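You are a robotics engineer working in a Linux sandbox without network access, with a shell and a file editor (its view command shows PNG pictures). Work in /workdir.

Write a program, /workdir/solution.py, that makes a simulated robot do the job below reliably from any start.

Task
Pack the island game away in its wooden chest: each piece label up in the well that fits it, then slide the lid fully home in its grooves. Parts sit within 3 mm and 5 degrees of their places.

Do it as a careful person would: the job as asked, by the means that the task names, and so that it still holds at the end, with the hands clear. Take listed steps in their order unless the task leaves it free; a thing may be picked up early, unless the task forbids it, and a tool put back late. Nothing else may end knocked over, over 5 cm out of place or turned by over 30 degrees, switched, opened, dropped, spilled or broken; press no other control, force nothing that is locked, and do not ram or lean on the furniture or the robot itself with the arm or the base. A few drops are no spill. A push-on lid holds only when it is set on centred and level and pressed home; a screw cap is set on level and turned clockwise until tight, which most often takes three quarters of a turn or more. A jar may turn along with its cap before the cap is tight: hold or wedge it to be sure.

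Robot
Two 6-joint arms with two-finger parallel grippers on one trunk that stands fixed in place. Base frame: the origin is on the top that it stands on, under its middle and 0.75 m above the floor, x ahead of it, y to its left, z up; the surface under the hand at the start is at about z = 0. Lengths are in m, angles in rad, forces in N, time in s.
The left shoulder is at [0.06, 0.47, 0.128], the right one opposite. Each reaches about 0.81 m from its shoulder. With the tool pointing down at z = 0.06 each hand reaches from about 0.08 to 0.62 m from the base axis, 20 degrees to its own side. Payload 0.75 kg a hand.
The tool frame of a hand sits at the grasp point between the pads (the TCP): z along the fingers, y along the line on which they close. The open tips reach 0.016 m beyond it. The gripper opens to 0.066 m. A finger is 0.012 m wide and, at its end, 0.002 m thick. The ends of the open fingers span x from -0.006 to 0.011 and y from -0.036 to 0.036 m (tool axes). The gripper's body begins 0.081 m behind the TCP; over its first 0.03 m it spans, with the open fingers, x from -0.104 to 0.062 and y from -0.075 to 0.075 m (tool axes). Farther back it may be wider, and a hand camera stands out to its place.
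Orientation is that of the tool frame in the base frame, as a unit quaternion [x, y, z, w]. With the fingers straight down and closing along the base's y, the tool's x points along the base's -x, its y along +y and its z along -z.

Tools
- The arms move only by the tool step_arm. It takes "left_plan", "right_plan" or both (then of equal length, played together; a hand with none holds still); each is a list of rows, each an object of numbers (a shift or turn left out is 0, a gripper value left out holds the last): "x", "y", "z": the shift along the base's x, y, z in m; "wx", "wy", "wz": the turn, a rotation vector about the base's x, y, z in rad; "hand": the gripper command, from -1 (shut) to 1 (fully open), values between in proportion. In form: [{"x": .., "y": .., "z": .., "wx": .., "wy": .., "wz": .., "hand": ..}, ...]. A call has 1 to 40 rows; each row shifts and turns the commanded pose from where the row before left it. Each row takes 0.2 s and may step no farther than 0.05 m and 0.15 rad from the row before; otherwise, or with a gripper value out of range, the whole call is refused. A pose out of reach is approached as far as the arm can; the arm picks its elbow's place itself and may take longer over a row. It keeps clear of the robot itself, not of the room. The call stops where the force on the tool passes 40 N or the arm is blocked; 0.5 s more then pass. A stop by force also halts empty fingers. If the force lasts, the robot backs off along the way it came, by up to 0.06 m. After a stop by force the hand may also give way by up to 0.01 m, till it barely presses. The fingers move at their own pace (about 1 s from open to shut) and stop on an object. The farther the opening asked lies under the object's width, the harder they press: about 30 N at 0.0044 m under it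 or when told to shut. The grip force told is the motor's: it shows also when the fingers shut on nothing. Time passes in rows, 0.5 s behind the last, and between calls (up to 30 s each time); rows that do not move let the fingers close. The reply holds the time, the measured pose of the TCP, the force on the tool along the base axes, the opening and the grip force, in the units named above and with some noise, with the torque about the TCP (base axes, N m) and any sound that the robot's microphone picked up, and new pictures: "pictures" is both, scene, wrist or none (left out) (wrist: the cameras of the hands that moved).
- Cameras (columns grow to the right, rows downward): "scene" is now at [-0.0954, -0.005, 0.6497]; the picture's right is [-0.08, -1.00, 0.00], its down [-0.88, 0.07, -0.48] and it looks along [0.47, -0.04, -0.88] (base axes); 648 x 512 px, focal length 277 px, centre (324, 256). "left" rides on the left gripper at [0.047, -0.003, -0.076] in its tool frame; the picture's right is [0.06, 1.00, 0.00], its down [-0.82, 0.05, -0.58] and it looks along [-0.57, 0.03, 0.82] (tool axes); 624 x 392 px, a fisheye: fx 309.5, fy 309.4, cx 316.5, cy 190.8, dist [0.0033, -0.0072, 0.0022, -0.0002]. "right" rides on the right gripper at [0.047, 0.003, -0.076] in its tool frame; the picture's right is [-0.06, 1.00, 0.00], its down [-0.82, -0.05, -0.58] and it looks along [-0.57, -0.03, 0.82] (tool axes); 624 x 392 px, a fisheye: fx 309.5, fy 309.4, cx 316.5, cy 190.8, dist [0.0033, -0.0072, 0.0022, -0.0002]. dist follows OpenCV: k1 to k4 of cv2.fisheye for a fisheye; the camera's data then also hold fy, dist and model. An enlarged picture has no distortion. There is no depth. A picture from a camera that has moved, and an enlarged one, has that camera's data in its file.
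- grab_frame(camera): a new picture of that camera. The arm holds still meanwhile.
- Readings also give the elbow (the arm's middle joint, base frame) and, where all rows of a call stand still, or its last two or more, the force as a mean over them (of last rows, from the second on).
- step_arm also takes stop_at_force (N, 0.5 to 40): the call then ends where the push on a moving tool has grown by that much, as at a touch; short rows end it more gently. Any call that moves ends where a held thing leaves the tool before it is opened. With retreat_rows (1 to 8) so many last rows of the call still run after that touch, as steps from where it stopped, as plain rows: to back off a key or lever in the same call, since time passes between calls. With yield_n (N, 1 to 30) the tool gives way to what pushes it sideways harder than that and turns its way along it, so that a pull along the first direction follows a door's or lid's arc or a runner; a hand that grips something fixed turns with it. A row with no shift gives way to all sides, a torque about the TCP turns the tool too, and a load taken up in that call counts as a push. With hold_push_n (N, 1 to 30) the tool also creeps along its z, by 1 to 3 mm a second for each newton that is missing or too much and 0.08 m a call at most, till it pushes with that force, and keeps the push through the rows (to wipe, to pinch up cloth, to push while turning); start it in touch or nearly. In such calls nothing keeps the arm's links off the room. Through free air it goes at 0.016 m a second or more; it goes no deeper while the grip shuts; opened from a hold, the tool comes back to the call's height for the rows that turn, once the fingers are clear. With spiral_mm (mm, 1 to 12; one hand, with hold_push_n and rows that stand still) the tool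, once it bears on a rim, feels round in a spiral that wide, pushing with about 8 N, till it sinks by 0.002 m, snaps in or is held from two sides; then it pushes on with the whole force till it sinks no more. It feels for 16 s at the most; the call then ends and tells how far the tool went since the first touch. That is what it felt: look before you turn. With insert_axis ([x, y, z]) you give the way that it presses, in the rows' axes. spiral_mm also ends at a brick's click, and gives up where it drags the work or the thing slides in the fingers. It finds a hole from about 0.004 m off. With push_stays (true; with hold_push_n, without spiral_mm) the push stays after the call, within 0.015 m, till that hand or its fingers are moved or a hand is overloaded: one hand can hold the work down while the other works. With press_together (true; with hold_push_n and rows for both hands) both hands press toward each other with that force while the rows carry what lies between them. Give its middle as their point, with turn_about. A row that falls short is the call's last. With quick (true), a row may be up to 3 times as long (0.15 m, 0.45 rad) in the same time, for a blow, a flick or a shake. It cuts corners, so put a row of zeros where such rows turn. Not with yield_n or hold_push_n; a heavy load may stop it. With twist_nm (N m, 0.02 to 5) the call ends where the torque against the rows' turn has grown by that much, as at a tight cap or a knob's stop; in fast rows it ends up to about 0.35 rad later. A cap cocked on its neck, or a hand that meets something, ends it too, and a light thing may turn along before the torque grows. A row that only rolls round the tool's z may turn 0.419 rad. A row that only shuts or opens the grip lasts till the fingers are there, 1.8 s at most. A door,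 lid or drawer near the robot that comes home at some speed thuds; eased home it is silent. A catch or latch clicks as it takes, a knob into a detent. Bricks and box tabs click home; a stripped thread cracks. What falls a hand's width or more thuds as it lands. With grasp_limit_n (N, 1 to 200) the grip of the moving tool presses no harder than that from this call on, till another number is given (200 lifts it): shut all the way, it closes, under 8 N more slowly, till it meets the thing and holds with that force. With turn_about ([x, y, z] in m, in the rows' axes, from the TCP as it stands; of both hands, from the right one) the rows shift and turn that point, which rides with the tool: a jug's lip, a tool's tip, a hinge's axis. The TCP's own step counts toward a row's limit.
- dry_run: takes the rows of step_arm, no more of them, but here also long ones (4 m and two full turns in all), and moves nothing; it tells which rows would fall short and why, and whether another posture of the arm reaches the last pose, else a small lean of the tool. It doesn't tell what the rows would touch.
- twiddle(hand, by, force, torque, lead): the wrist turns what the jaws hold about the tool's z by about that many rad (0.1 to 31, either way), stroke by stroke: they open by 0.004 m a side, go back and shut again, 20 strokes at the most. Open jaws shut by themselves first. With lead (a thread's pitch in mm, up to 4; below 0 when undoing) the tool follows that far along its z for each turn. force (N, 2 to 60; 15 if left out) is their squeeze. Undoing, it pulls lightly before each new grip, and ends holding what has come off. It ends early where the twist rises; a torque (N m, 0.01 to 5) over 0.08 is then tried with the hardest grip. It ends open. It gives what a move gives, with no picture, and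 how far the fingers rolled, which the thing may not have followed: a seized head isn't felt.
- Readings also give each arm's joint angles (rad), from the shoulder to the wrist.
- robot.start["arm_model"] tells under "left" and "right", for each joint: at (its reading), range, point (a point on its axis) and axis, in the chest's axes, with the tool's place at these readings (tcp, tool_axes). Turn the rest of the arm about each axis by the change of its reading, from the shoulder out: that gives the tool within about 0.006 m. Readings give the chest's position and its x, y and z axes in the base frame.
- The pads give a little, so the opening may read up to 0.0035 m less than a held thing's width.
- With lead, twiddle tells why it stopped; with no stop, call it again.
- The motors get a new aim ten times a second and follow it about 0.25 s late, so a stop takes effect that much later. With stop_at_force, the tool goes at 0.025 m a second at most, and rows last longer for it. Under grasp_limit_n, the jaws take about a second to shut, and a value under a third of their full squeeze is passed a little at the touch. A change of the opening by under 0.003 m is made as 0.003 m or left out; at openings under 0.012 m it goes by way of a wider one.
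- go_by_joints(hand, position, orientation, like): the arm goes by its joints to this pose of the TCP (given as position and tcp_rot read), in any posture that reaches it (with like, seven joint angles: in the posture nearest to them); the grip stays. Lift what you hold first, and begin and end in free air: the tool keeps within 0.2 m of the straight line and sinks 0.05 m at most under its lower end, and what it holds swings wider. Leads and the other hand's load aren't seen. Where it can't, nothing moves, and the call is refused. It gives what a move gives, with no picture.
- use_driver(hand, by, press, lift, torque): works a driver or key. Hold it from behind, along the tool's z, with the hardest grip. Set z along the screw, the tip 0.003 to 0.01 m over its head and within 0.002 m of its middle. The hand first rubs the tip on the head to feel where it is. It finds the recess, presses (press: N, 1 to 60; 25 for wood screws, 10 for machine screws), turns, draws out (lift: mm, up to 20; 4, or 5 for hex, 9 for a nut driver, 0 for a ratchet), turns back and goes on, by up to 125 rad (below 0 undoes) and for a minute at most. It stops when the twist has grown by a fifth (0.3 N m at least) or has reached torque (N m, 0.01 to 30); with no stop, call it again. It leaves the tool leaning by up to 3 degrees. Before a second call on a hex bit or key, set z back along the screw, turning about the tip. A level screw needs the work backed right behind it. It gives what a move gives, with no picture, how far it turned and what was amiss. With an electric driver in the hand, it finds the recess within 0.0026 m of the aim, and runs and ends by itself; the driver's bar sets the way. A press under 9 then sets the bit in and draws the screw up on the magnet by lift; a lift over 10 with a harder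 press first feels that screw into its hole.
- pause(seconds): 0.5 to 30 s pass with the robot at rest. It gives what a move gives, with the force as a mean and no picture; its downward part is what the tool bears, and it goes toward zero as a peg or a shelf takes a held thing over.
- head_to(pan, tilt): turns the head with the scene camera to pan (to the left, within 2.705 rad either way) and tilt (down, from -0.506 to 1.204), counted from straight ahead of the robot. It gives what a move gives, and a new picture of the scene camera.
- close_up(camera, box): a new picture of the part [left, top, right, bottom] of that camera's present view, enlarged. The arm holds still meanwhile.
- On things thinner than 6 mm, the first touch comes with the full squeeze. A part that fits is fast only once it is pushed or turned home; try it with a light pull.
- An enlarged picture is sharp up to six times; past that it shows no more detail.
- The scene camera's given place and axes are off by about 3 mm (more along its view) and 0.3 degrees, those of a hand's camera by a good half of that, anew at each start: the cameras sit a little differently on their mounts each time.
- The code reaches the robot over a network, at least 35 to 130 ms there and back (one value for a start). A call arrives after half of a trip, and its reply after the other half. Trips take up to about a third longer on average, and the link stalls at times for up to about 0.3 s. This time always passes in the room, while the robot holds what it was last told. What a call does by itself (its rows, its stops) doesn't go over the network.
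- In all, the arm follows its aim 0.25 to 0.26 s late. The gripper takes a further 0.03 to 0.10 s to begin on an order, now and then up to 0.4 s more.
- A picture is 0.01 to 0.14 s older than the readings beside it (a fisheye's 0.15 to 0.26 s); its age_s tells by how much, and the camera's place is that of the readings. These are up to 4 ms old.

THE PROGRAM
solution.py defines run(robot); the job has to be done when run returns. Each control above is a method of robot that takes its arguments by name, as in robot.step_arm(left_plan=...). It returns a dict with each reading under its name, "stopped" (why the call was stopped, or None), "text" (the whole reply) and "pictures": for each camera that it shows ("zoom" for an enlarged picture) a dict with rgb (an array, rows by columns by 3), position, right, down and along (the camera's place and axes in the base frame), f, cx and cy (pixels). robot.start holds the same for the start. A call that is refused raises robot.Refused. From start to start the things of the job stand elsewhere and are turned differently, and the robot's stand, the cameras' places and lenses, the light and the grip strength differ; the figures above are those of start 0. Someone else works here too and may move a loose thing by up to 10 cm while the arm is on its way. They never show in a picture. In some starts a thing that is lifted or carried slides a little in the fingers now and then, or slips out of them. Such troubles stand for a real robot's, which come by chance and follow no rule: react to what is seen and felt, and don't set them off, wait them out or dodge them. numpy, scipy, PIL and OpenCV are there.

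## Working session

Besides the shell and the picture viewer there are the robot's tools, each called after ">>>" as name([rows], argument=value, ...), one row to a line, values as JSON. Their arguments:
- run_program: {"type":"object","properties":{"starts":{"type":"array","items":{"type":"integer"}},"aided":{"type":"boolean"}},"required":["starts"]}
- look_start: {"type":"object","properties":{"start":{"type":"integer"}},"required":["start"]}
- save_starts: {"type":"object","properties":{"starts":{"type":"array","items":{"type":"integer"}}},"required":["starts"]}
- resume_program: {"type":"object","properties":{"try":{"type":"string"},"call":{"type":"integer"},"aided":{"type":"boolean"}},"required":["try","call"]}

Start 0 reads:
t: 0.0
left_position: [0.2942, 0.1984, 0.288]
left_tcp_rot: [0.0, 1.0, 0.004, -0.003]
left_wrist_force: [-0.8, 0.0, 0.1]
left_wrist_torque: [0.02, -0.01, 0.03]
left_finger_gap: 0.0659
left_gripper_force: 0.0
left_joint angles: [0.86, 0.026, 0.0, 1.339, 0.0, 1.789, 0.859]
left_elbow: [0.104, 0.419, 0.4259]
right_position: [0.3479, -0.0671, 0.223]
right_tcp_rot: [-0.001, 1.0, -0.006, -0.004]
right_wrist_force: [0.8, 0.3, -1.0]
right_wrist_torque: [0.0, 0.01, 0.01]
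right_finger_gap: 0.0659
right_gripper_force: 0.0
right_joint angles: [0.951, 0.543, 0.0, 0.798, 0.0, 1.817, 0.948]
right_elbow: [0.1801, -0.302, 0.3542]
chest position: [0.0001, 0.0, 0.1281]
chest axes: [[1.0, 0.0, 0.0], [0.0, 1.0, 0.0], [0.0, 0.0, 1.0]]
head pan, tilt: [-0.077, 1.075]
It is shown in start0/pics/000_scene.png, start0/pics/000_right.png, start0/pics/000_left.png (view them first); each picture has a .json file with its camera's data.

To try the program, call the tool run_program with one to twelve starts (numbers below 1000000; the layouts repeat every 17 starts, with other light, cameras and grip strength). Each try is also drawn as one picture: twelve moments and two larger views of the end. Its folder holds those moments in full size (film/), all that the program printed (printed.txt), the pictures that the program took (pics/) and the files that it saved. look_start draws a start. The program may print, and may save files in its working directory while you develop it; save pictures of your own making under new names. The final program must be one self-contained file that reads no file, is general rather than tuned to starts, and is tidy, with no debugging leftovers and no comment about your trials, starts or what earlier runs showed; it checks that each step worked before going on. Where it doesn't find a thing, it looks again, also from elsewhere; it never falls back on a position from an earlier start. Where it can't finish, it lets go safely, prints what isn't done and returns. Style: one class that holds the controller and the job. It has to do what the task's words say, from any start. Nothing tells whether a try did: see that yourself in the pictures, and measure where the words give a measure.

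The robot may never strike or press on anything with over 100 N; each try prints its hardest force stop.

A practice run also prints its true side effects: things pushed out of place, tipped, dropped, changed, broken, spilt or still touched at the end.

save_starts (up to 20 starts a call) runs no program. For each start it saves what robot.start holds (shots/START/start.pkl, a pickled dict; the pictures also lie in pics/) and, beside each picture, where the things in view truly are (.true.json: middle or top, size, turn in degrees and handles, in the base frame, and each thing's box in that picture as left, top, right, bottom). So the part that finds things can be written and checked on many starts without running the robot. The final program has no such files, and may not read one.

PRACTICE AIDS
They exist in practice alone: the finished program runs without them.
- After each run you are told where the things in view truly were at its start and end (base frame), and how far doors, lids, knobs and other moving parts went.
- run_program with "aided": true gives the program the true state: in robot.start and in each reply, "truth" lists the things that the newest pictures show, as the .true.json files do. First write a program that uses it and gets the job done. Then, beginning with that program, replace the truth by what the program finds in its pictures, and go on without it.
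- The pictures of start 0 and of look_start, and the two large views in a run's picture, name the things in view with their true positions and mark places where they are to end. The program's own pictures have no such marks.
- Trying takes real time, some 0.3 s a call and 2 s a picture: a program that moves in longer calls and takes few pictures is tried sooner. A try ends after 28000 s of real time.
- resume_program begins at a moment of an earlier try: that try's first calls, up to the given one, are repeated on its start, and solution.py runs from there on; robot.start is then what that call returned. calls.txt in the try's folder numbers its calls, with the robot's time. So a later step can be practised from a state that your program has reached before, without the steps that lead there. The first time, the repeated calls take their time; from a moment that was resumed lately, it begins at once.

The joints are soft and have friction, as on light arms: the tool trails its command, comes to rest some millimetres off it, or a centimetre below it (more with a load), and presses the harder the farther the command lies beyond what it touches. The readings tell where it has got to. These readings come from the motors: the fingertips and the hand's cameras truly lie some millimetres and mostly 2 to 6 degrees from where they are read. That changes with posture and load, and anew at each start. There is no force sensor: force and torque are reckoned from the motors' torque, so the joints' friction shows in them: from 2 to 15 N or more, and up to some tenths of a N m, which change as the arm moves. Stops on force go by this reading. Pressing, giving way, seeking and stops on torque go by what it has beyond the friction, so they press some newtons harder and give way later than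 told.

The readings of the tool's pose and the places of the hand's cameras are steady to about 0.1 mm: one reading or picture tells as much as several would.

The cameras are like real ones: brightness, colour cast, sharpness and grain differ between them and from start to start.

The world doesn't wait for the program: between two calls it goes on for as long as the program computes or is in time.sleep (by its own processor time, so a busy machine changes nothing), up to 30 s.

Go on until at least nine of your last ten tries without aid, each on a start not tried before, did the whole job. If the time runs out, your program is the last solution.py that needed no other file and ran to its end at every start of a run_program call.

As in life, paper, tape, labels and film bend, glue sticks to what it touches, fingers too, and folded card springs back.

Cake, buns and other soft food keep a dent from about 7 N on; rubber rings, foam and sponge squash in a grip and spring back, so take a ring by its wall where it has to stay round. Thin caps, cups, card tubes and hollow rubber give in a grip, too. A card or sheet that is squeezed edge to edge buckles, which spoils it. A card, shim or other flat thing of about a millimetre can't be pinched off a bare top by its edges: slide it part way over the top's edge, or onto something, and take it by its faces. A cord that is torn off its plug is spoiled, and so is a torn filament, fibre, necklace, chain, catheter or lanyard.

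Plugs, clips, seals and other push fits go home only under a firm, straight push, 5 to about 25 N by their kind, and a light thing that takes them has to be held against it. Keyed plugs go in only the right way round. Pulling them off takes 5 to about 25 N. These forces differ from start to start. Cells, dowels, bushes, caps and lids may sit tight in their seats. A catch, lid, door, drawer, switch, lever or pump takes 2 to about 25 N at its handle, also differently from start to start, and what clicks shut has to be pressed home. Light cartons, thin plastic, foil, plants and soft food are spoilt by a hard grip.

```bash
cd /workdir; ls -laR . | head -50; for f in start0/pics/*.json; do echo $f; cat $f; echo; done; nproc; free -g; python3 -V; pip list 2>/dev/null | head -80
```

```text
.:
total 16
drwxr-xr-x  4 agent agent 4096 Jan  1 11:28 .
drwxr-xr-x 22 root  root  4096 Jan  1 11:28 ..
drwxr-xr-x  2 agent agent 4096 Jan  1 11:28 pics
drwxr-xr-x  3 agent agent 4096 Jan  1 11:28 start0

./pics:
total 8
drwxr-xr-x 2 agent agent 4096 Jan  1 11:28 .
drwxr-xr-x 4 agent agent 4096 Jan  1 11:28 ..

./start0:
total 12
drwxr-xr-x 3 agent agent 4096 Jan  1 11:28 .
drwxr-xr-x 4 agent agent 4096 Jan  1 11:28 ..
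drwxr-xr-x 2 agent agent 4096 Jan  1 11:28 pics

./start0/pics:
total 1180
drwxr-xr-x 2 agent agent   4096 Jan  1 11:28 .
drwxr-xr-x 3 agent agent   4096 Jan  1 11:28 ..
-rw-r--r-- 1 agent agent    273 Jan  1  1970 000_left.json
-rw-r--r-- 1 agent agent 316416 Jan  1  1970 000_left.png
-rw-r--r-- 1 agent agent    274 Jan  1  1970 000_right.json
-rw-r--r-- 1 agent agent 340206 Jan  1  1970 000_right.png
-rw-r--r-- 1 agent agent    199 Jan  1  1970 000_scene.json
-rw-r--r-- 1 agent agent 523321 Jan  1  1970 000_scene.png
start0/pics/000_left.json
{"position": [0.2486, 0.1951, 0.3645], "right": [-0.0604, 0.9981, 0.0087], "down": [0.82, 0.0447, 0.5706], "along": [0.5692, 0.0416, -0.8212], "f": 309.5, "cx": 316.5, "cy": 190.8, "fy": 309.4, "dist": [0.0033, -0.0072, 0.0022, -0.0002], "model": "fisheye", "age_s": 0.176}
start0/pics/000_right.json
{"position": [0.3022, -0.0634, 0.3003], "right": [0.057, 0.9983, -0.013], "down": [0.8212, -0.0395, 0.5693], "along": [0.5677, -0.0431, -0.8221], "f": 309.5, "cx": 316.5, "cy": 190.8, "fy": 309.4, "dist": [0.0033, -0.0072, 0.0022, -0.0002], "model": "fisheye", "age_s": 0.2}
start0/pics/000_scene.json
{"position": [-0.0954, -0.005, 0.6497], "right": [-0.0776, -0.997, 0.0], "down": [-0.8766, 0.0682, -0.4764], "along": [0.4749, -0.0369, -0.8792], "f": 277.1, "cx": 324.0, "cy": 256.0, "age_s": 0.045}
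2
               total        used        free      shared  buff/cache   available
Mem:               3           0           3           0           0           3
Swap:              0           0           0
Python 3.13.15
```

View /workdir/start0/pics/000_scene.png

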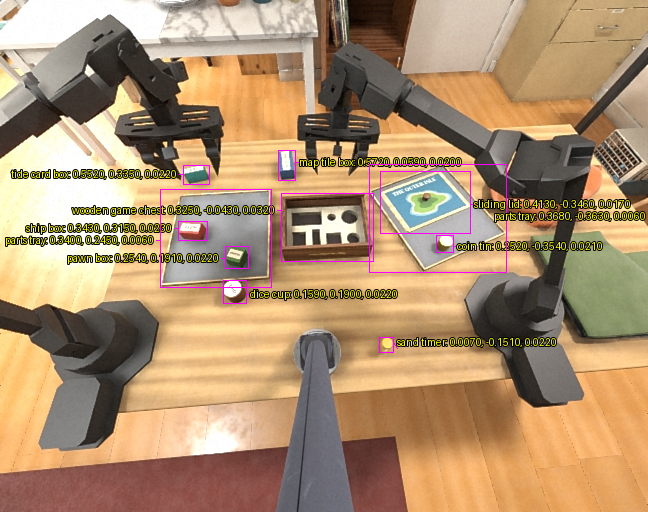

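View /workdir/start0/pics/000_right.png

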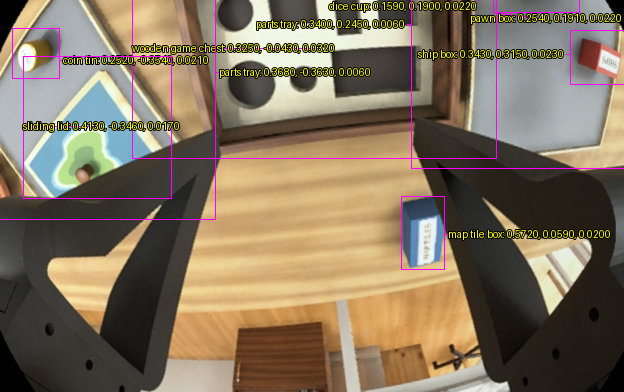

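View /workdir/start0/pics/000_left.png

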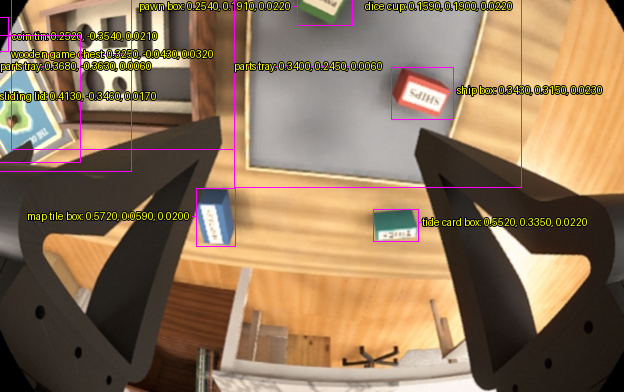

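>>> save_starts(starts=[0,1,2,3,4,5,6,7,8,9,10,11,12,13,14,15,16])

```text
shots/0: start.pkl, pics/000_scene.true.json, pics/000_right.true.json, pics/000_left.true.json
shots/1: start.pkl, pics/000_scene.true.json, pics/000_right.true.json, pics/000_left.true.json
shots/2: start.pkl, pics/000_scene.true.json, pics/000_right.true.json, pics/000_left.true.json
shots/3: start.pkl, pics/000_scene.true.json, pics/000_right.true.json, pics/000_left.true.json
shots/4: start.pkl, pics/000_scene.true.json, pics/000_right.true.json, pics/000_left.true.json
shots/5: start.pkl, pics/000_scene.true.json, pics/000_right.true.json, pics/000_left.true.json
shots/6: start.pkl, pics/000_scene.true.json, pics/000_right.true.json, pics/000_left.true.json
shots/7: start.pkl, pics/000_scene.true.json, pics/000_right.true.json, pics/000_left.true.json
shots/8: start.pkl, pics/000_scene.true.json, pics/000_right.true.json, pics/000_left.true.json
shots/9: start.pkl, pics/000_scene.true.json, pics/000_right.true.json, pics/000_left.true.json
shots/10: start.pkl, pics/000_scene.true.json, pics/000_right.true.json, pics/000_left.true.json
shots/11: start.pkl, pics/000_scene.true.json, pics/000_right.true.json, pics/000_left.true.json
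shots/12: start.pkl, pics/000_scene.true.json, pics/000_right.true.json, pics/000_left.true.json
shots/13: start.pkl, pics/000_scene.true.json, pics/000_right.true.json, pics/000_left.true.json
shots/14: start.pkl, pics/000_scene.true.json, pics/000_right.true.json, pics/000_left.true.json
shots/15: start.pkl, pics/000_scene.true.json, pics/000_right.true.json, pics/000_left.true.json
shots/16: start.pkl, pics/000_scene.true.json, pics/000_right.true.json, pics/000_left.true.json
```

>>> look_start(start=1)

```text
t: 0.0
left_position: [0.3558, 0.219, 0.2243]
left_tcp_rot: [0.001, 1.0, 0.004, -0.005]
left_wrist_force: [0.4, -0.1, 0.0]
left_wrist_torque: [-0.04, -0.04, 0.03]
left_finger_gap: 0.066
left_gripper_force: 0.1
left_joint angles: [0.702, 0.105, 0.0, 1.454, 0.002, 1.597, 0.7]
left_elbow: [0.129, 0.4119, 0.4202]
right_position: [0.3375, -0.1089, 0.2564]
right_tcp_rot: [-0.001, 1.0, -0.004, -0.003]
right_wrist_force: [-0.2, 0.1, 0.1]
right_wrist_torque: [0.01, -0.03, -0.06]
right_finger_gap: 0.066
right_gripper_force: 0.1
right_joint angles: [0.916, 0.379, 0.0, 0.953, 0.0, 1.822, 0.913]
right_elbow: [0.1611, -0.338, 0.385]
chest position: [-0.0001, -0.0001, 0.1279]
chest axes: [[1.0, -0.0002, 0.0], [0.0002, 1.0, 0.0], [0.0, 0.0, 1.0]]
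head pan, tilt: [-0.044, 1.065]
pictures: runs/002_start1/pics/000_scene.png, runs/002_start1/pics/000_right.png, runs/002_start1/pics/000_left.png
```

```bash
cd /workdir; ls shots/0 shots/0/pics; cat shots/0/pics/000_scene.true.json; echo; python3 -c "
import pickle
d=pickle.load(open('shots/0/start.pkl','rb'))
for k,v in d.items():
    if k=='pictures':
        for c,p in v.items(): print(c,{a:(b if a!='rgb' else b.shape) for a,b in p.items()})
    else: print(k,repr(v))
"; python3 -c "
import numpy,scipy,cv2,PIL; print(numpy.__version__,scipy.__version__,cv2.__version__,PIL.__version__)
try:
  import matplotlib; print(matplotlib.__version__)
except Exception as e: print(e)"
```

```text
shots/0:
pics
start.pkl

shots/0/pics:
000_left.json
000_left.png
000_left.true.json
000_right.json
000_right.png
000_right.true.json
000_scene.json
000_scene.png
000_scene.true.json
{"time_s": 0.0, "things": [{"name": "wooden game chest", "centre": [0.325, -0.043, 0.032], "size": [0.226, 0.166, 0.064], "yaw": -91.0, "tilt": 0, "foot_top_z": [0.0, 0.064], "box": [281, 193, 373, 261]}, {"name": "map tile box", "centre": [0.572, 0.059, 0.02], "size": [0.084, 0.044, 0.04], "yaw": -177.0, "tilt": 0, "foot_top_z": [0.0, 0.04], "box": [278, 150, 295, 180]}, {"name": "dice cup", "centre": [0.159, 0.19, 0.022], "size": [0.046, 0.046, 0.043], "yaw": 34.0, "tilt": 0, "foot_top_z": [0.0, 0.043], "box": [223, 280, 246, 303]}, {"name": "sand timer", "centre": [0.007, -0.151, 0.022], "size": [0.024, 0.024, 0.044], "yaw": -1.0, "tilt": 0, "foot_top_z": [0.0, 0.044], "box": [379, 337, 393, 352]}, {"name": "ship box", "centre": [0.343, 0.315, 0.023], "size": [0.036, 0.054, 0.036], "yaw": 171.0, "tilt": 0, "foot_top_z": [0.005, 0.041], "box": [178, 221, 207, 240]}, {"name": "tide card box", "centre":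 [0.552, 0.335, 0.022], "size": [0.021, 0.062, 0.044], "yaw": -167.0, "tilt": 0, "foot_top_z": [0.0, 0.044], "box": [183, 165, 209, 184]}, {"name": "pawn box", "centre": [0.254, 0.191, 0.022], "size": [0.04, 0.04, 0.034], "yaw": -111.0, "tilt": 0, "foot_top_z": [0.005, 0.039], "box": [225, 246, 248, 268]}, {"name": "coin tin", "centre": [0.252, -0.354, 0.021], "size": [0.034, 0.034, 0.032], "yaw": 16.0, "tilt": 0, "foot_top_z": [0.005, 0.037], "box": [436, 235, 453, 252]}, {"name": "sliding lid", "centre": [0.413, -0.346, 0.017], "size": [0.221, 0.156, 0.024], "yaw": -70.0, "tilt": 0, "foot_top_z": [0.005, 0.029], "box": [380, 171, 470, 233]}, {"name": "parts tray", "centre": [0.34, 0.245, 0.006], "size": [0.27, 0.29, 0.012], "yaw": -90.0, "tilt": 0, "foot_top_z": [0.0, 0.012], "box": [160, 189, 271, 287]}, {"name": "parts tray", "centre": [0.368, -0.363, 0.006], "size": [0.27, 0.29, 0.012], "yaw": -70.0, "tilt": 0, "foot_top_z": [0.0, 0.012], "box": [369, 164, 506, 272]}]}
stopped None
text 't: 0.0\nleft_position: [0.2942, 0.1984, 0.288]\nleft_tcp_rot: [0.0, 1.0, 0.004, -0.003]\nleft_wrist_force: [-0.8, 0.0, 0.1]\nleft_wrist_torque: [0.02, -0.01, 0.03]\nleft_finger_gap: 0.0659\nleft_gripper_force: 0.0\nleft_joint angles: [0.86, 0.026, 0.0, 1.339, 0.0, 1.789, 0.859]\nleft_elbow: [0.104, 0.419, 0.4259]\nright_position: [0.3479, -0.0671, 0.223]\nright_tcp_rot: [-0.001, 1.0, -0.006, -0.004]\nright_wrist_force: [0.8, 0.3, -1.0]\nright_wrist_torque: [0.0, 0.01, 0.01]\nright_finger_gap: 0.0659\nright_gripper_force: 0.0\nright_joint angles: [0.951, 0.543, 0.0, 0.798, 0.0, 1.817, 0.948]\nright_elbow: [0.1801, -0.302, 0.3542]\nchest position: [0.0001, 0.0, 0.1281]\nchest axes: [[1.0, 0.0, 0.0], [0.0, 1.0, 0.0], [0.0, 0.0, 1.0]]\nhead pan, tilt: [-0.077, 1.075]'
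t 0.0
left_position [0.2942, 0.1984, 0.288]
left_tcp_rot [0.0, 1.0, 0.004, -0.003]
left_wrist_force [-0.8, 0.0, 0.1]
left_wrist_torque [0.02, -0.01, 0.03]
left_finger_gap 0.0659
left_gripper_force 0.0
left_joint angles [0.86, 0.026, 0.0, 1.339, 0.0, 1.789, 0.859]
left_elbow [0.104, 0.419, 0.4259]
right_position [0.3479, -0.0671, 0.223]
right_tcp_rot [-0.001, 1.0, -0.006, -0.004]
right_wrist_force [0.8, 0.3, -1.0]
right_wrist_torque [0.0, 0.01, 0.01]
right_finger_gap 0.0659
right_gripper_force 0.0
right_joint angles [0.951, 0.543, 0.0, 0.798, 0.0, 1.817, 0.948]
right_elbow [0.1801, -0.302, 0.3542]
chest position [0.0001, 0.0, 0.1281]
chest axes [[1.0, 0.0, 0.0], [0.0, 1.0, 0.0], [0.0, 0.0, 1.0]]
head pan, tilt [-0.077, 1.075]
scene {'position': array([-0.0954, -0.005 ,  0.6497]), 'right': array([-0.0776, -0.997 ,  0.    ]), 'down': array([-0.8766,  0.0682, -0.4764]), 'along': array([ 0.4749, -0.0369, -0.8792]), 'f': 277.1, 'cx': 324.0, 'cy': 256.0, 'age_s': 0.045, 'rgb': (512, 648, 3)}
right {'position': array([ 0.3022, -0.0634,  0.3003]), 'right': array([ 0.057 ,  0.9983, -0.013 ]), 'down': array([ 0.8212, -0.0395,  0.5693]), 'along': array([ 0.5677, -0.0431, -0.8221]), 'f': 309.5, 'cx': 316.5, 'cy': 190.8, 'fy': 309.4, 'dist': array([ 0.0033, -0.0072,  0.0022, -0.0002]), 'model': 'fisheye', 'age_s': 0.2, 'rgb': (392, 624, 3)}
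left {'position': array([0.2486, 0.1951, 0.3645]), 'right': array([-0.0604,  0.9981,  0.0087]), 'down': array([0.82  , 0.0447, 0.5706]), 'along': array([ 0.5692,  0.0416, -0.8212]), 'f': 309.5, 'cx': 316.5, 'cy': 190.8, 'fy': 309.4, 'dist': array([ 0.0033, -0.0072,  0.0022, -0.0002]), 'model': 'fisheye', 'age_s': 0.176, 'rgb': (392, 624, 3)}
arm_model {'left': {'at': [0.85992, 0.02548, 0.0, 1.33902, -0.00035, 1.78809, 0.85835], 'range': [[-3.05433, 3.05433], [-1.81514, 1.22173], [0.0, 0.0], [0.03491, 3.10669], [-3.05433, 3.05433], [-1.8326, 2.19911], [-3.05433, 3.05433]], 'point': [[0.06, 0.47, -0.048], [0.06, 0.47, 0.0], [0.06, 0.47, 0.0], [0.1038, 0.4191, 0.2984], [0.2316, 0.2707, 0.3394], [0.2954, 0.1966, 0.3599], [0.2947, 0.1975, 0.2551]], 'axis': [[0.0, 0.0, -1.0], [0.7578, 0.6525, 0.0], [0.0, 0.0, 0.0], [0.7578, 0.6525, 0.0], [-0.6386, 0.7417, -0.2048], [0.7578, 0.6525, 0.0003], [0.007, -0.0086, 0.9999]], 'slides': [False, False, False, False, False, False, False], 'tcp': [0.2941, 0.1983, 0.1601], 'tool_axes': [[-1.0, 0.0006, 0.0062], [0.0007, 1.0, 0.0086], [-0.0062, 0.0086, -0.9999]]}, 'right': {'at': [0.95068, 0.5428, 0.0, 0.79727, -0.00017, 1.81671, 0.94841], 'range': [[-3.05433, 3.05433], [-1.81514, 1.22173], [0.0, 0.0], [0.03491, 3.10669], [-3.05433, 3.05433], [-1.8326, 2.19911], [-3.05433, 3.05433]], 'point': [[0.06, -0.47, -0.048], [0.06, -0.47, 0.0], [0.06, -0.47, 0.0], [0.1797, -0.3024, 0.2262], [0.2928, -0.144, 0.2719], [0.3494, -0.0647, 0.2948], [0.3485, -0.066, 0.19]], 'axis': [[0.0, 0.0, 1.0], [-0.8138, 0.5812, 0.0], [0.0, 0.0, 0.0], [-0.8138, 0.5812, 0.0], [0.5657, 0.7922, 0.2287], [-0.8138, 0.5812, -0.0001], [-0.0087, -0.0124, -0.9999]], 'slides': [False, False, False, False, False, False, False], 'tcp': [0.3478, -0.0672, 0.095], 'tool_axes': [[-1.0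, -0.0014, 0.0079], [-0.0015, 0.9999, -0.0124], [-0.0079, -0.0124, -0.9999]]}}
2.3.5 1.16.1 4.12.0 12.3.0
No module named 'matplotlib'
```

View /workdir/runs/002_start1/pics/000_scene.png

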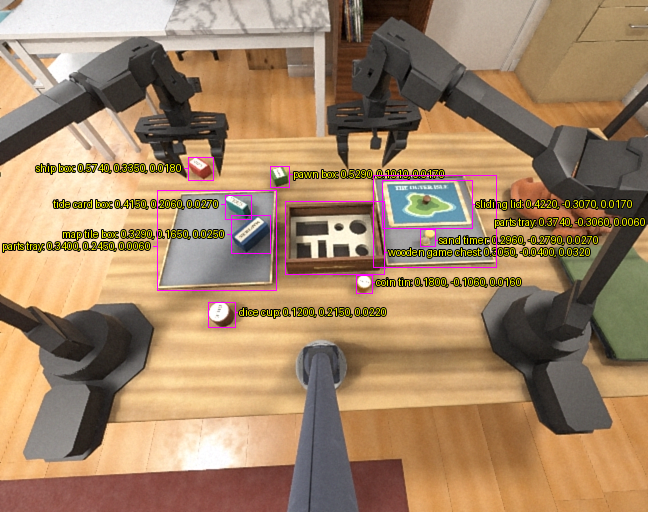

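```bash
cd /workdir; python3 -c "
import json,pickle
import numpy as np
for s in range(17):
    T={}
    for c in ['scene','left','right']:
        for t in json.load(open(f'shots/{s}/pics/000_{c}.true.json'))['things']:
            T[(t['name'],tuple(t['centre']))]=t
    d=pickle.load(open(f'shots/{s}/start.pkl','rb'))
    print('---',s, d['left_position'],d['right_position'],d['pictures']['scene']['position'],d['pictures']['scene']['f'],d['head pan, tilt'], d['arm_model']['left']['point'][0], d['chest position'])
    for k in sorted(T):
        t=T[k]; print('  %-18s'%t['name'],t['centre'],t['size'],t['yaw'],t['tilt'],t['foot_top_z'], {a:b for a,b in t.items() if a not in ('name','centre','size','yaw','tilt','foot_top_z','box')} or '')
"
mkdir -p work; python3 -c "
import cv2,pickle,numpy as np
ims=[pickle.load(open(f'shots/{s}/start.pkl','rb'))['pictures']['scene']['rgb'][:,:,::-1] for s in range(17)]
ims.append(ims[0]*0)
for k in range(3):
    g=ims[k*6:k*6+6]
    cv2.imwrite(f'work/m{k}.png',np.vstack([np.hstack(g[:3]),np.hstack(g[3:])]))
"
```

```text
--- 0 [0.2942, 0.1984, 0.288] [0.3479, -0.0671, 0.223] [-0.0954 -0.005   0.6497] 277.1 [-0.077, 1.075] [0.06, 0.47, -0.048] [0.0001, 0.0, 0.1281]
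  coin tin           [0.252, -0.354, 0.021] [0.034, 0.034, 0.032] 16.0 0 [0.005, 0.037] 
  dice cup           [0.159, 0.19, 0.022] [0.046, 0.046, 0.043] 34.0 0 [0.0, 0.043] 
  map tile box       [0.572, 0.059, 0.02] [0.084, 0.044, 0.04] -177.0 0 [0.0, 0.04] 
  parts tray         [0.34, 0.245, 0.006] [0.27, 0.29, 0.012] -90.0 0 [0.0, 0.012] 
  parts tray         [0.368, -0.363, 0.006] [0.27, 0.29, 0.012] -70.0 0 [0.0, 0.012] 
  pawn box           [0.254, 0.191, 0.022] [0.04, 0.04, 0.034] -111.0 0 [0.005, 0.039] 
  sand timer         [0.007, -0.151, 0.022] [0.024, 0.024, 0.044] -1.0 0 [0.0, 0.044] 
  ship box           [0.343, 0.315, 0.023] [0.036, 0.054, 0.036] 171.0 0 [0.005, 0.041] 
  sliding lid        [0.413, -0.346, 0.017] [0.221, 0.156, 0.024] -70.0 0 [0.005, 0.029] 
  tide card box      [0.552, 0.335, 0.022] [0.021, 0.062, 0.044] -167.0 0 [0.0, 0.044] 
  wooden game chest  [0.325, -0.043, 0.032] [0.226, 0.166, 0.064] -91.0 0 [0.0, 0.064] 
--- 1 [0.3558, 0.219, 0.2243] [0.3375, -0.1089, 0.2564] [-0.0946 -0.0028  0.6504] 293.6 [-0.044, 1.065] [0.06, 0.47, -0.048] [-0.0001, -0.0001, 0.1279]
  coin tin           [0.18, -0.106, 0.016] [0.034, 0.034, 0.032] 76.0 0 [0.0, 0.032] 
  dice cup           [0.12, 0.215, 0.022] [0.046, 0.046, 0.043] 171.0 0 [0.0, 0.043] 
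  map tile box       [0.329, 0.165, 0.025] [0.084, 0.044, 0.04] 137.0 0 [0.005, 0.045] 
  parts tray         [0.34, 0.245, 0.006] [0.27, 0.29, 0.012] -90.0 0 [0.0, 0.012] 
  parts tray         [0.374, -0.306, 0.006] [0.27, 0.29, 0.012] -91.0 0 [0.0, 0.012] 
  pawn box           [0.529, 0.101, 0.017] [0.04, 0.04, 0.034] 22.0 0 [0.0, 0.034] 
  sand timer         [0.296, -0.279, 0.027] [0.024, 0.024, 0.044] 3.0 0 [0.005, 0.049] 
  ship box           [0.574, 0.335, 0.018] [0.036, 0.054, 0.036] 139.0 0 [0.0, 0.036] 
  sliding lid        [0.422, -0.307, 0.017] [0.221, 0.156, 0.024] -91.0 0 [0.005, 0.029] 
  tide card box      [0.415, 0.206, 0.027] [0.021, 0.062, 0.044] 144.0 0 [0.005, 0.049] 
  wooden game chest  [0.305, -0.04, 0.032] [0.226, 0.166, 0.064] -90.0 0 [0.0, 0.064] 
--- 2 [0.324, 0.1429, 0.2235] [0.3261, -0.1383, 0.2758] [-0.0828  0.0022  0.6645] 264.1 [0.028, 0.867] [0.06, 0.47, -0.048] [0.0001, 0.0001, 0.128]
  coin tin           [0.283, -0.241, 0.021] [0.034, 0.034, 0.032] -41.0 0 [0.005, 0.037] 
  dice cup           [0.559, 0.29, 0.022] [0.046, 0.046, 0.043] -162.0 0 [0.0, 0.043] 
  map tile box       [0.313, 0.325, 0.025] [0.084, 0.044, 0.04] 38.0 0 [0.005, 0.045] 
  parts tray         [0.34, 0.245, 0.006] [0.27, 0.29, 0.012] -90.0 0 [0.0, 0.012] 
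  parts tray         [0.356, -0.347, 0.006] [0.27, 0.29, 0.012] -87.0 0 [0.0, 0.012] 
  pawn box           [0.128, 0.32, 0.017] [0.04, 0.04, 0.034] -87.0 0 [0.0, 0.034] 
  sand timer         [0.258, -0.439, 0.027] [0.024, 0.024, 0.044] 84.0 0 [0.005, 0.049] 
  ship box           [0.577, 0.027, 0.018] [0.036, 0.054, 0.036] -19.0 0 [0.0, 0.036] 
  sliding lid        [0.404, -0.344, 0.017] [0.221, 0.156, 0.024] -87.0 0 [0.005, 0.029] 
  tide card box      [0.238, 0.436, 0.022] [0.021, 0.062, 0.044] 122.0 0 [0.0, 0.044] 
  wooden game chest  [0.323, -0.03, 0.032] [0.226, 0.166, 0.064] -93.0 0 [0.0, 0.064] 
--- 3 [0.2945, 0.197, 0.293] [0.3413, -0.0943, 0.2231] [-0.0887 -0.0086  0.6572] 260.8 [-0.12, 0.965] [0.06, 0.47, -0.048] [-0.0001, 0.0001, 0.128]
  coin tin           [0.277, -0.427, 0.021] [0.034, 0.034, 0.032] -43.0 0 [0.005, 0.037] 
  dice cup           [0.33, 0.363, 0.027] [0.046, 0.046, 0.043] -128.0 0 [0.005, 0.048] 
  map tile box       [0.443, 0.353, 0.025] [0.084, 0.044, 0.04] -93.0 0 [0.005, 0.045] 
  parts tray         [0.35, 0.264, 0.006] [0.27, 0.29, 0.012] -89.0 0 [0.0, 0.012] 
  parts tray         [0.361, -0.343, 0.006] [0.27, 0.29, 0.012] -86.0 0 [0.0, 0.012] 
  pawn box           [0.181, 0.28, 0.017] [0.04, 0.04, 0.034] 170.0 0 [0.0, 0.034] 
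  sand timer         [0.087, -0.304, 0.022] [0.024, 0.024, 0.044] -31.0 0 [0.0, 0.044] 
  ship box           [0.271, 0.185, 0.023] [0.036, 0.054, 0.036] -135.0 0 [0.005, 0.041] 
  sliding lid        [0.409, -0.34, 0.017] [0.221, 0.156, 0.024] -86.0 0 [0.005, 0.029] 
  tide card box      [0.233, 0.358, 0.027] [0.021, 0.062, 0.044] -161.0 0 [0.005, 0.049] 
  wooden game chest  [0.301, -0.041, 0.032] [0.226, 0.166, 0.064] -89.0 0 [0.0, 0.064] 
--- 4 [0.3672, 0.2008, 0.2246] [0.3424, -0.0912, 0.2231] [-0.0962 -0.0038  0.6489] 245.8 [-0.061, 1.087] [0.06, 0.47, -0.048] [0.0001, 0.0001, 0.1279]
  coin tin           [0.266, -0.432, 0.021] [0.034, 0.034, 0.032] 49.0 0 [0.005, 0.037] 
  dice cup           [0.534, 0.331, 0.022] [0.046, 0.046, 0.043] 2.0 0 [0.0, 0.043] 
  map tile box       [0.465, 0.014, 0.02] [0.084, 0.044, 0.04] 107.0 0 [0.0, 0.04] 
  parts tray         [0.34, 0.245, 0.006] [0.27, 0.29, 0.012] -90.0 0 [0.0, 0.012] 
  parts tray         [0.344, -0.345, 0.006] [0.27, 0.29, 0.012] -92.0 0 [0.0, 0.012] 
  pawn box           [0.42, 0.285, 0.022] [0.04, 0.04, 0.034] -123.0 0 [0.005, 0.039] 
  sand timer         [0.228, -0.317, 0.027] [0.024, 0.024, 0.044] 91.0 0 [0.005, 0.049] 
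  ship box           [0.354, 0.175, 0.023] [0.036, 0.054, 0.036] -30.0 0 [0.005, 0.041] 
  sliding lid        [0.392, -0.347, 0.017] [0.221, 0.156, 0.024] -92.0 0 [0.005, 0.029] 
  tide card box      [0.224, 0.414, 0.022] [0.021, 0.062, 0.044] -103.0 0 [0.0, 0.044] 
  wooden game chest  [0.309, -0.036, 0.032] [0.226, 0.166, 0.064] -94.0 0 [0.0, 0.064] 
--- 5 [0.3024, 0.1852, 0.2828] [0.3302, -0.1286, 0.2239] [-0.0939 -0.0051  0.6511] 322.6 [-0.077, 1.054] [0.06, 0.47, -0.048] [-0.0001, -0.0001, 0.1282]
  coin tin           [0.297, -0.417, 0.021] [0.034, 0.034, 0.032] -23.0 0 [0.005, 0.037] 
  dice cup           [0.541, -0.017, 0.022] [0.046, 0.046, 0.043] -127.0 0 [0.0, 0.043] 
  map tile box       [0.434, 0.255, 0.025] [0.084, 0.044, 0.04] -9.0 0 [0.005, 0.045] 
  parts tray         [0.37, -0.354, 0.006] [0.27, 0.29, 0.012] -83.0 0 [0.0, 0.012] 
  parts tray         [0.372, 0.281, 0.006] [0.27, 0.29, 0.012] -104.0 0 [0.0, 0.012] 
  pawn box           [0.369, 0.342, 0.022] [0.04, 0.04, 0.034] 9.0 0 [0.005, 0.039] 
  sand timer         [0.044, -0.123, 0.022] [0.024, 0.024, 0.044] -82.0 0 [0.0, 0.044] 
  ship box           [0.2, 0.285, 0.018] [0.036, 0.054, 0.036] -23.0 0 [0.0, 0.036] 
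  sliding lid        [0.418, -0.348, 0.017] [0.221, 0.156, 0.024] -83.0 0 [0.005, 0.029] 
  tide card box      [0.384, 0.201, 0.027] [0.021, 0.062, 0.044] 110.0 0 [0.005, 0.049] 
  wooden game chest  [0.285, -0.025, 0.032] [0.226, 0.166, 0.064] -88.0 0 [0.0, 0.064] 
--- 6 [0.2901, 0.2039, 0.2793] [0.2864, -0.0478, 0.2619] [-0.0916 -0.0083  0.654 ] 312.8 [-0.12, 1.011] [0.06, 0.47, -0.048] [-0.0, -0.0002, 0.128]
  coin tin           [0.288, -0.226, 0.021] [0.034, 0.034, 0.032] 59.0 0 [0.005, 0.037] 
  dice cup           [0.164, 0.251, 0.022] [0.046, 0.046, 0.043] -7.0 0 [0.0, 0.043] 
  map tile box       [0.521, 0.036, 0.02] [0.084, 0.044, 0.04] -19.0 0 [0.0, 0.04] 
  parts tray         [0.34, 0.245, 0.006] [0.27, 0.29, 0.012] -90.0 0 [0.0, 0.012] 
  parts tray         [0.377, -0.351, 0.006] [0.27, 0.29, 0.012] -98.0 0 [0.0, 0.012] 
  pawn box           [0.43, 0.205, 0.022] [0.04, 0.04, 0.034] -131.0 0 [0.005, 0.039] 
  sand timer         [0.143, -0.252, 0.022] [0.024, 0.024, 0.044] 144.0 0 [0.0, 0.044] 
  ship box           [0.448, 0.314, 0.023] [0.036, 0.054, 0.036] -127.0 0 [0.005, 0.041] 
  sliding lid        [0.425, -0.357, 0.017] [0.221, 0.156, 0.024] -98.0 0 [0.005, 0.029] 
  tide card box      [0.561, 0.341, 0.022] [0.021, 0.062, 0.044] 14.0 0 [0.0, 0.044] 
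  wooden game chest  [0.269, -0.033, 0.032] [0.226, 0.166, 0.064] -85.0 0 [0.0, 0.064] 
--- 7 [0.3148, 0.1635, 0.2485] [0.2806, -0.0738, 0.2773] [-0.0899 -0.0063  0.6557] 295.3 [-0.089, 0.988] [0.06, 0.47, -0.048] [-0.0002, -0.0002, 0.1281]
  coin tin           [0.296, -0.463, 0.021] [0.034, 0.034, 0.032] 98.0 0 [0.005, 0.037] 
  dice cup           [0.305, 0.202, 0.027] [0.046, 0.046, 0.043] 89.0 0 [0.005, 0.048] 
  map tile box       [0.382, 0.343, 0.025] [0.084, 0.044, 0.04] -146.0 0 [0.005, 0.045] 
  parts tray         [0.345, -0.342, 0.006] [0.27, 0.29, 0.012] -82.0 0 [0.0, 0.012] 
  parts tray         [0.376, 0.275, 0.006] [0.27, 0.29, 0.012] -85.0 0 [0.0, 0.012] 
  pawn box           [0.164, 0.278, 0.017] [0.04, 0.04, 0.034] 88.0 0 [0.0, 0.034] 
  sand timer         [0.276, -0.348, 0.027] [0.024, 0.024, 0.044] 3.0 0 [0.005, 0.049] 
  ship box           [0.608, 0.201, 0.018] [0.036, 0.054, 0.036] 50.0 0 [0.0, 0.036] 
  sliding lid        [0.393, -0.335, 0.017] [0.221, 0.156, 0.024] -82.0 0 [0.005, 0.029] 
  tide card box      [0.442, 0.042, 0.022] [0.021, 0.062, 0.044] 168.0 0 [0.0, 0.044] 
  wooden game chest  [0.304, -0.044, 0.032] [0.226, 0.166, 0.064] -97.0 0 [0.0, 0.064] 
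--- 8 [0.3101, 0.1714, 0.2588] [0.3351, -0.1152, 0.2237] [-0.088  -0.002   0.6576] 259.0 [-0.028, 0.96] [0.06, 0.47, -0.048] [-0.0, 0.0001, 0.128]
  coin tin           [0.24, -0.405, 0.021] [0.034, 0.034, 0.032] 47.0 0 [0.005, 0.037] 
  dice cup           [0.562, 0.195, 0.022] [0.046, 0.046, 0.043] 33.0 0 [0.0, 0.043] 
  map tile box       [0.32, 0.324, 0.025] [0.084, 0.044, 0.04] -124.0 0 [0.005, 0.045] 
  parts tray         [0.34, 0.245, 0.006] [0.27, 0.29, 0.012] -90.0 0 [0.0, 0.012] 
  parts tray         [0.379, -0.363, 0.006] [0.27, 0.29, 0.012] -107.0 0 [0.0, 0.012] 
  pawn box           [0.228, 0.241, 0.022] [0.04, 0.04, 0.034] 83.0 0 [0.005, 0.039] 
  sand timer         [0.289, -0.333, 0.027] [0.024, 0.024, 0.044] -141.0 0 [0.005, 0.049] 
  ship box           [0.344, 0.204, 0.023] [0.036, 0.054, 0.036] -152.0 0 [0.005, 0.041] 
  sliding lid        [0.425, -0.377, 0.017] [0.221, 0.156, 0.024] -107.0 0 [0.005, 0.029] 
  tide card box      [0.307, 0.422, 0.022] [0.021, 0.062, 0.044] -92.0 0 [0.0, 0.044] 
  wooden game chest  [0.314, -0.038, 0.032] [0.226, 0.166, 0.064] -83.0 0 [0.0, 0.064] 
--- 9 [0.3295, 0.1298, 0.2241] [0.3335, -0.1194, 0.2485] [-0.1001  0.0129  0.6465] 269.9 [0.211, 1.126] [0.06, 0.47, -0.048] [0.0002, 0.0001, 0.128]
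  coin tin           [0.401, 0.43, 0.021] [0.034, 0.034, 0.032] 21.0 0 [0.005, 0.037] 
  dice cup           [0.131, 0.087, 0.022] [0.046, 0.046, 0.043] 60.0 0 [0.0, 0.043] 
  map tile box       [0.169, -0.067, 0.02] [0.084, 0.044, 0.04] -175.0 0 [0.0, 0.04] 
  parts tray         [0.288, -0.274, 0.006] [0.27, 0.29, 0.012] 84.0 0 [0.0, 0.012] 
  parts tray         [0.304, 0.346, 0.006] [0.27, 0.29, 0.012] 87.0 0 [0.0, 0.012] 
  pawn box           [0.309, -0.331, 0.022] [0.04, 0.04, 0.034] 120.0 0 [0.005, 0.039] 
  sand timer         [0.506, 0.266, 0.022] [0.024, 0.024, 0.044] 53.0 0 [0.0, 0.044] 
  ship box           [0.357, -0.208, 0.023] [0.036, 0.054, 0.036] 119.0 0 [0.005, 0.041] 
  sliding lid        [0.256, 0.349, 0.017] [0.221, 0.156, 0.024] 87.0 0 [0.005, 0.029] 
  tide card box      [0.185, -0.221, 0.027] [0.021, 0.062, 0.044] -121.0 0 [0.005, 0.049] 
  wooden game chest  [0.355, 0.044, 0.032] [0.226, 0.166, 0.064] 93.0 0 [0.0, 0.064] 
--- 10 [0.3398, 0.1012, 0.2546] [0.3047, -0.1807, 0.2628] [-0.0884 -0.0191  0.6602] 287.7 [-0.26, 0.925] [0.06, 0.47, -0.048] [0.0, 0.0001, 0.128]
  coin tin           [0.254, -0.363, 0.021] [0.034, 0.034, 0.032] 80.0 0 [0.005, 0.037] 
  dice cup           [0.606, 0.012, 0.022] [0.046, 0.046, 0.043] 109.0 0 [0.0, 0.043] 
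  map tile box       [0.568, 0.238, 0.02] [0.084, 0.044, 0.04] 135.0 0 [0.0, 0.04] 
  parts tray         [0.346, -0.343, 0.006] [0.27, 0.29, 0.012] -100.0 0 [0.0, 0.012] 
  parts tray         [0.378, 0.244, 0.006] [0.27, 0.29, 0.012] -84.0 0 [0.0, 0.012] 
  pawn box           [0.499, 0.035, 0.017] [0.04, 0.04, 0.034] 3.0 0 [0.0, 0.034] 
  sand timer         [0.18, -0.094, 0.022] [0.024, 0.024, 0.044] 6.0 0 [0.0, 0.044] 
  ship box           [0.429, 0.17, 0.023] [0.036, 0.054, 0.036] 158.0 0 [0.005, 0.041] 
  sliding lid        [0.393, -0.351, 0.017] [0.221, 0.156, 0.024] -100.0 0 [0.005, 0.029] 
  tide card box      [0.276, 0.165, 0.027] [0.021, 0.062, 0.044] 20.0 0 [0.005, 0.049] 
  wooden game chest  [0.305, -0.04, 0.032] [0.226, 0.166, 0.064] -90.0 0 [0.0, 0.064] 
--- 11 [0.2992, 0.1906, 0.3005] [0.2813, -0.0703, 0.2727] [-0.0938 -0.0096  0.6519] 254.9 [-0.143, 1.044] [0.06, 0.47, -0.048] [0.0001, 0.0002, 0.1278]
  coin tin           [0.12, -0.089, 0.016] [0.034, 0.034, 0.032] 44.0 0 [0.0, 0.032] 
  dice cup           [0.563, 0.272, 0.022] [0.046, 0.046, 0.043] 143.0 0 [0.0, 0.043] 
  map tile box       [0.544, 0.364, 0.02] [0.084, 0.044, 0.04] 89.0 0 [0.0, 0.04] 
  parts tray         [0.34, -0.325, 0.006] [0.27, 0.29, 0.012] -90.0 0 [0.0, 0.012] 
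  parts tray         [0.34, 0.245, 0.006] [0.27, 0.29, 0.012] -90.0 0 [0.0, 0.012] 
  pawn box           [0.44, 0.263, 0.022] [0.04, 0.04, 0.034] -3.0 0 [0.005, 0.039] 
  sand timer         [0.257, -0.52, 0.022] [0.024, 0.024, 0.044] 13.0 0 [0.0, 0.044] 
  ship box           [0.561, 0.101, 0.018] [0.036, 0.054, 0.036] 69.0 0 [0.0, 0.036] 
  sliding lid        [0.388, -0.325, 0.017] [0.221, 0.156, 0.024] -90.0 0 [0.005, 0.029] 
  tide card box      [0.139, 0.215, 0.022] [0.021, 0.062, 0.044] -73.0 0 [0.0, 0.044] 
  wooden game chest  [0.307, -0.045, 0.032] [0.226, 0.166, 0.064] -85.0 0 [0.0, 0.064] 
--- 12 [0.3231, 0.1444, 0.2244] [0.3319, -0.1224, 0.2239] [-0.089   0.0015  0.6562] 281.4 [0.021, 0.979] [0.06, 0.47, -0.048] [-0.0001, 0.0001, 0.128]
  coin tin           [0.234, -0.42, 0.021] [0.034, 0.034, 0.032] -78.0 0 [0.005, 0.037] 
  dice cup           [0.532, -0.081, 0.022] [0.046, 0.046, 0.043] -133.0 0 [0.0, 0.043] 
  map tile box       [0.47, 0.28, 0.025] [0.084, 0.044, 0.04] 18.0 0 [0.005, 0.045] 
  parts tray         [0.363, -0.343, 0.006] [0.27, 0.29, 0.012] -100.0 0 [0.0, 0.012] 
  parts tray         [0.375, 0.28, 0.006] [0.27, 0.29, 0.012] -103.0 0 [0.0, 0.012] 
  pawn box           [0.5, 0.36, 0.022] [0.04, 0.04, 0.034] -116.0 0 [0.005, 0.039] 
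  sand timer         [0.268, -0.32, 0.027] [0.024, 0.024, 0.044] -158.0 0 [0.005, 0.049] 
  ship box           [0.403, 0.369, 0.023] [0.036, 0.054, 0.036] -175.0 0 [0.005, 0.041] 
  sliding lid        [0.411, -0.351, 0.017] [0.221, 0.156, 0.024] -100.0 0 [0.005, 0.029] 
  tide card box      [0.13, 0.329, 0.022] [0.021, 0.062, 0.044] 90.0 0 [0.0, 0.044] 
  wooden game chest  [0.317, -0.036, 0.032] [0.226, 0.166, 0.064] -90.0 0 [0.0, 0.064] 
--- 13 [0.3187, 0.1556, 0.2246] [0.3235, -0.1445, 0.2239] [-0.0869  0.0009  0.6589] 276.2 [0.012, 0.942] [0.06, 0.47, -0.048] [0.0, -0.0001, 0.1281]
  coin tin           [0.152, -0.101, 0.016] [0.034, 0.034, 0.032] -119.0 0 [0.0, 0.032] 
  dice cup           [0.569, 0.064, 0.022] [0.046, 0.046, 0.043] 45.0 0 [0.0, 0.043] 
  map tile box       [0.471, 0.323, 0.025] [0.084, 0.044, 0.04] -92.0 0 [0.005, 0.045] 
  parts tray         [0.368, -0.325, 0.006] [0.27, 0.29, 0.012] -99.0 0 [0.0, 0.012] 
  parts tray         [0.379, 0.271, 0.006] [0.27, 0.29, 0.012] -92.0 0 [0.0, 0.012] 
  pawn box           [0.403, 0.312, 0.022] [0.04, 0.04, 0.034] 55.0 0 [0.005, 0.039] 
  sand timer         [0.248, -0.393, 0.027] [0.024, 0.024, 0.044] 25.0 0 [0.005, 0.049] 
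  ship box           [0.395, 0.188, 0.023] [0.036, 0.054, 0.036] -155.0 0 [0.005, 0.041] 
  sliding lid        [0.415, -0.333, 0.017] [0.221, 0.156, 0.024] -99.0 0 [0.005, 0.029] 
  tide card box      [0.553, 0.203, 0.022] [0.021, 0.062, 0.044] -57.0 0 [0.0, 0.044] 
  wooden game chest  [0.314, -0.03, 0.032] [0.226, 0.166, 0.064] -93.0 0 [0.0, 0.064] 
--- 14 [0.3605, 0.2116, 0.2245] [0.3423, -0.0911, 0.2235] [-0.0865 -0.0077  0.6597] 266.6 [-0.105, 0.93] [0.06, 0.47, -0.048] [-0.0, 0.0, 0.1282]
  coin tin           [0.253, -0.276, 0.021] [0.034, 0.034, 0.032] -101.0 0 [0.005, 0.037] 
  dice cup           [0.458, 0.161, 0.027] [0.046, 0.046, 0.043] 12.0 0 [0.005, 0.048] 
  map tile box       [0.402, 0.341, 0.025] [0.084, 0.044, 0.04] -141.0 0 [0.005, 0.045] 
  parts tray         [0.333, 0.257, 0.006] [0.27, 0.29, 0.012] -86.0 0 [0.0, 0.012] 
  parts tray         [0.363, -0.345, 0.006] [0.27, 0.29, 0.012] -104.0 0 [0.0, 0.012] 
  pawn box           [0.311, 0.309, 0.022] [0.04, 0.04, 0.034] 65.0 0 [0.005, 0.039] 
  sand timer         [0.066, -0.112, 0.022] [0.024, 0.024, 0.044] 84.0 0 [0.0, 0.044] 
  ship box           [0.552, 0.095, 0.018] [0.036, 0.054, 0.036] 151.0 0 [0.0, 0.036] 
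  sliding lid        [0.41, -0.357, 0.017] [0.221, 0.156, 0.024] -104.0 0 [0.005, 0.029] 
  tide card box      [0.547, 0.287, 0.022] [0.021, 0.062, 0.044] 177.0 0 [0.0, 0.044] 
  wooden game chest  [0.281, -0.033, 0.032] [0.226, 0.166, 0.064] -85.0 0 [0.0, 0.064] 
--- 15 [0.368, 0.1996, 0.2247] [0.3155, -0.1619, 0.2858] [-0.0913 -0.0146  0.6554] 249.4 [-0.211, 0.991] [0.06, 0.47, -0.048] [-0.0001, 0.0001, 0.1279]
  coin tin           [0.259, -0.331, 0.021] [0.034, 0.034, 0.032] -77.0 0 [0.005, 0.037] 
  dice cup           [0.595, 0.054, 0.022] [0.046, 0.046, 0.043] -43.0 0 [0.0, 0.043] 
  map tile box       [0.439, 0.277, 0.025] [0.084, 0.044, 0.04] 80.0 0 [0.005, 0.045] 
  parts tray         [0.373, -0.36, 0.006] [0.27, 0.29, 0.012] -78.0 0 [0.0, 0.012] 
  parts tray         [0.373, 0.269, 0.006] [0.27, 0.29, 0.012] -102.0 0 [0.0, 0.012] 
  pawn box           [0.362, 0.163, 0.022] [0.04, 0.04, 0.034] 3.0 0 [0.005, 0.039] 
  sand timer         [0.188, -0.101, 0.022] [0.024, 0.024, 0.044] 63.0 0 [0.0, 0.044] 
  ship box           [0.125, 0.204, 0.018] [0.036, 0.054, 0.036] -39.0 0 [0.0, 0.036] 
  sliding lid        [0.42, -0.35, 0.017] [0.221, 0.156, 0.024] -78.0 0 [0.005, 0.029] 
  tide card box      [0.256, 0.225, 0.027] [0.021, 0.062, 0.044] -53.0 0 [0.005, 0.049] 
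  wooden game chest  [0.315, -0.026, 0.032] [0.226, 0.166, 0.064] -88.0 0 [0.0, 0.064] 
--- 16 [0.2976, 0.1928, 0.287] [0.3404, -0.0988, 0.2233] [-0.0897 -0.0033  0.6556] 283.0 [-0.047, 0.99] [0.06, 0.47, -0.048] [0.0001, -0.0002, 0.1279]
  coin tin           [0.254, -0.417, 0.021] [0.034, 0.034, 0.032] 138.0 0 [0.005, 0.037] 
  dice cup           [0.532, 0.306, 0.022] [0.046, 0.046, 0.043] 156.0 0 [0.0, 0.043] 
  map tile box       [0.421, 0.322, 0.025] [0.084, 0.044, 0.04] -95.0 0 [0.005, 0.045] 
  parts tray         [0.327, 0.274, 0.006] [0.27, 0.29, 0.012] -95.0 0 [0.0, 0.012] 
  parts tray         [0.378, -0.345, 0.006] [0.27, 0.29, 0.012] -99.0 0 [0.0, 0.012] 
  pawn box           [0.328, 0.197, 0.022] [0.04, 0.04, 0.034] -172.0 0 [0.005, 0.039] 
  sand timer         [0.305, -0.23, 0.027] [0.024, 0.024, 0.044] 180.0 0 [0.005, 0.049] 
  ship box           [0.257, 0.191, 0.023] [0.036, 0.054, 0.036] 130.0 0 [0.005, 0.041] 
  sliding lid        [0.426, -0.352, 0.017] [0.221, 0.156, 0.024] -99.0 0 [0.005, 0.029] 
  tide card box      [0.339, 0.326, 0.027] [0.021, 0.062, 0.044] -157.0 0 [0.005, 0.049] 
  wooden game chest  [0.267, -0.04, 0.032] [0.226, 0.166, 0.064] -81.0 0 [0.0, 0.064] 
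```

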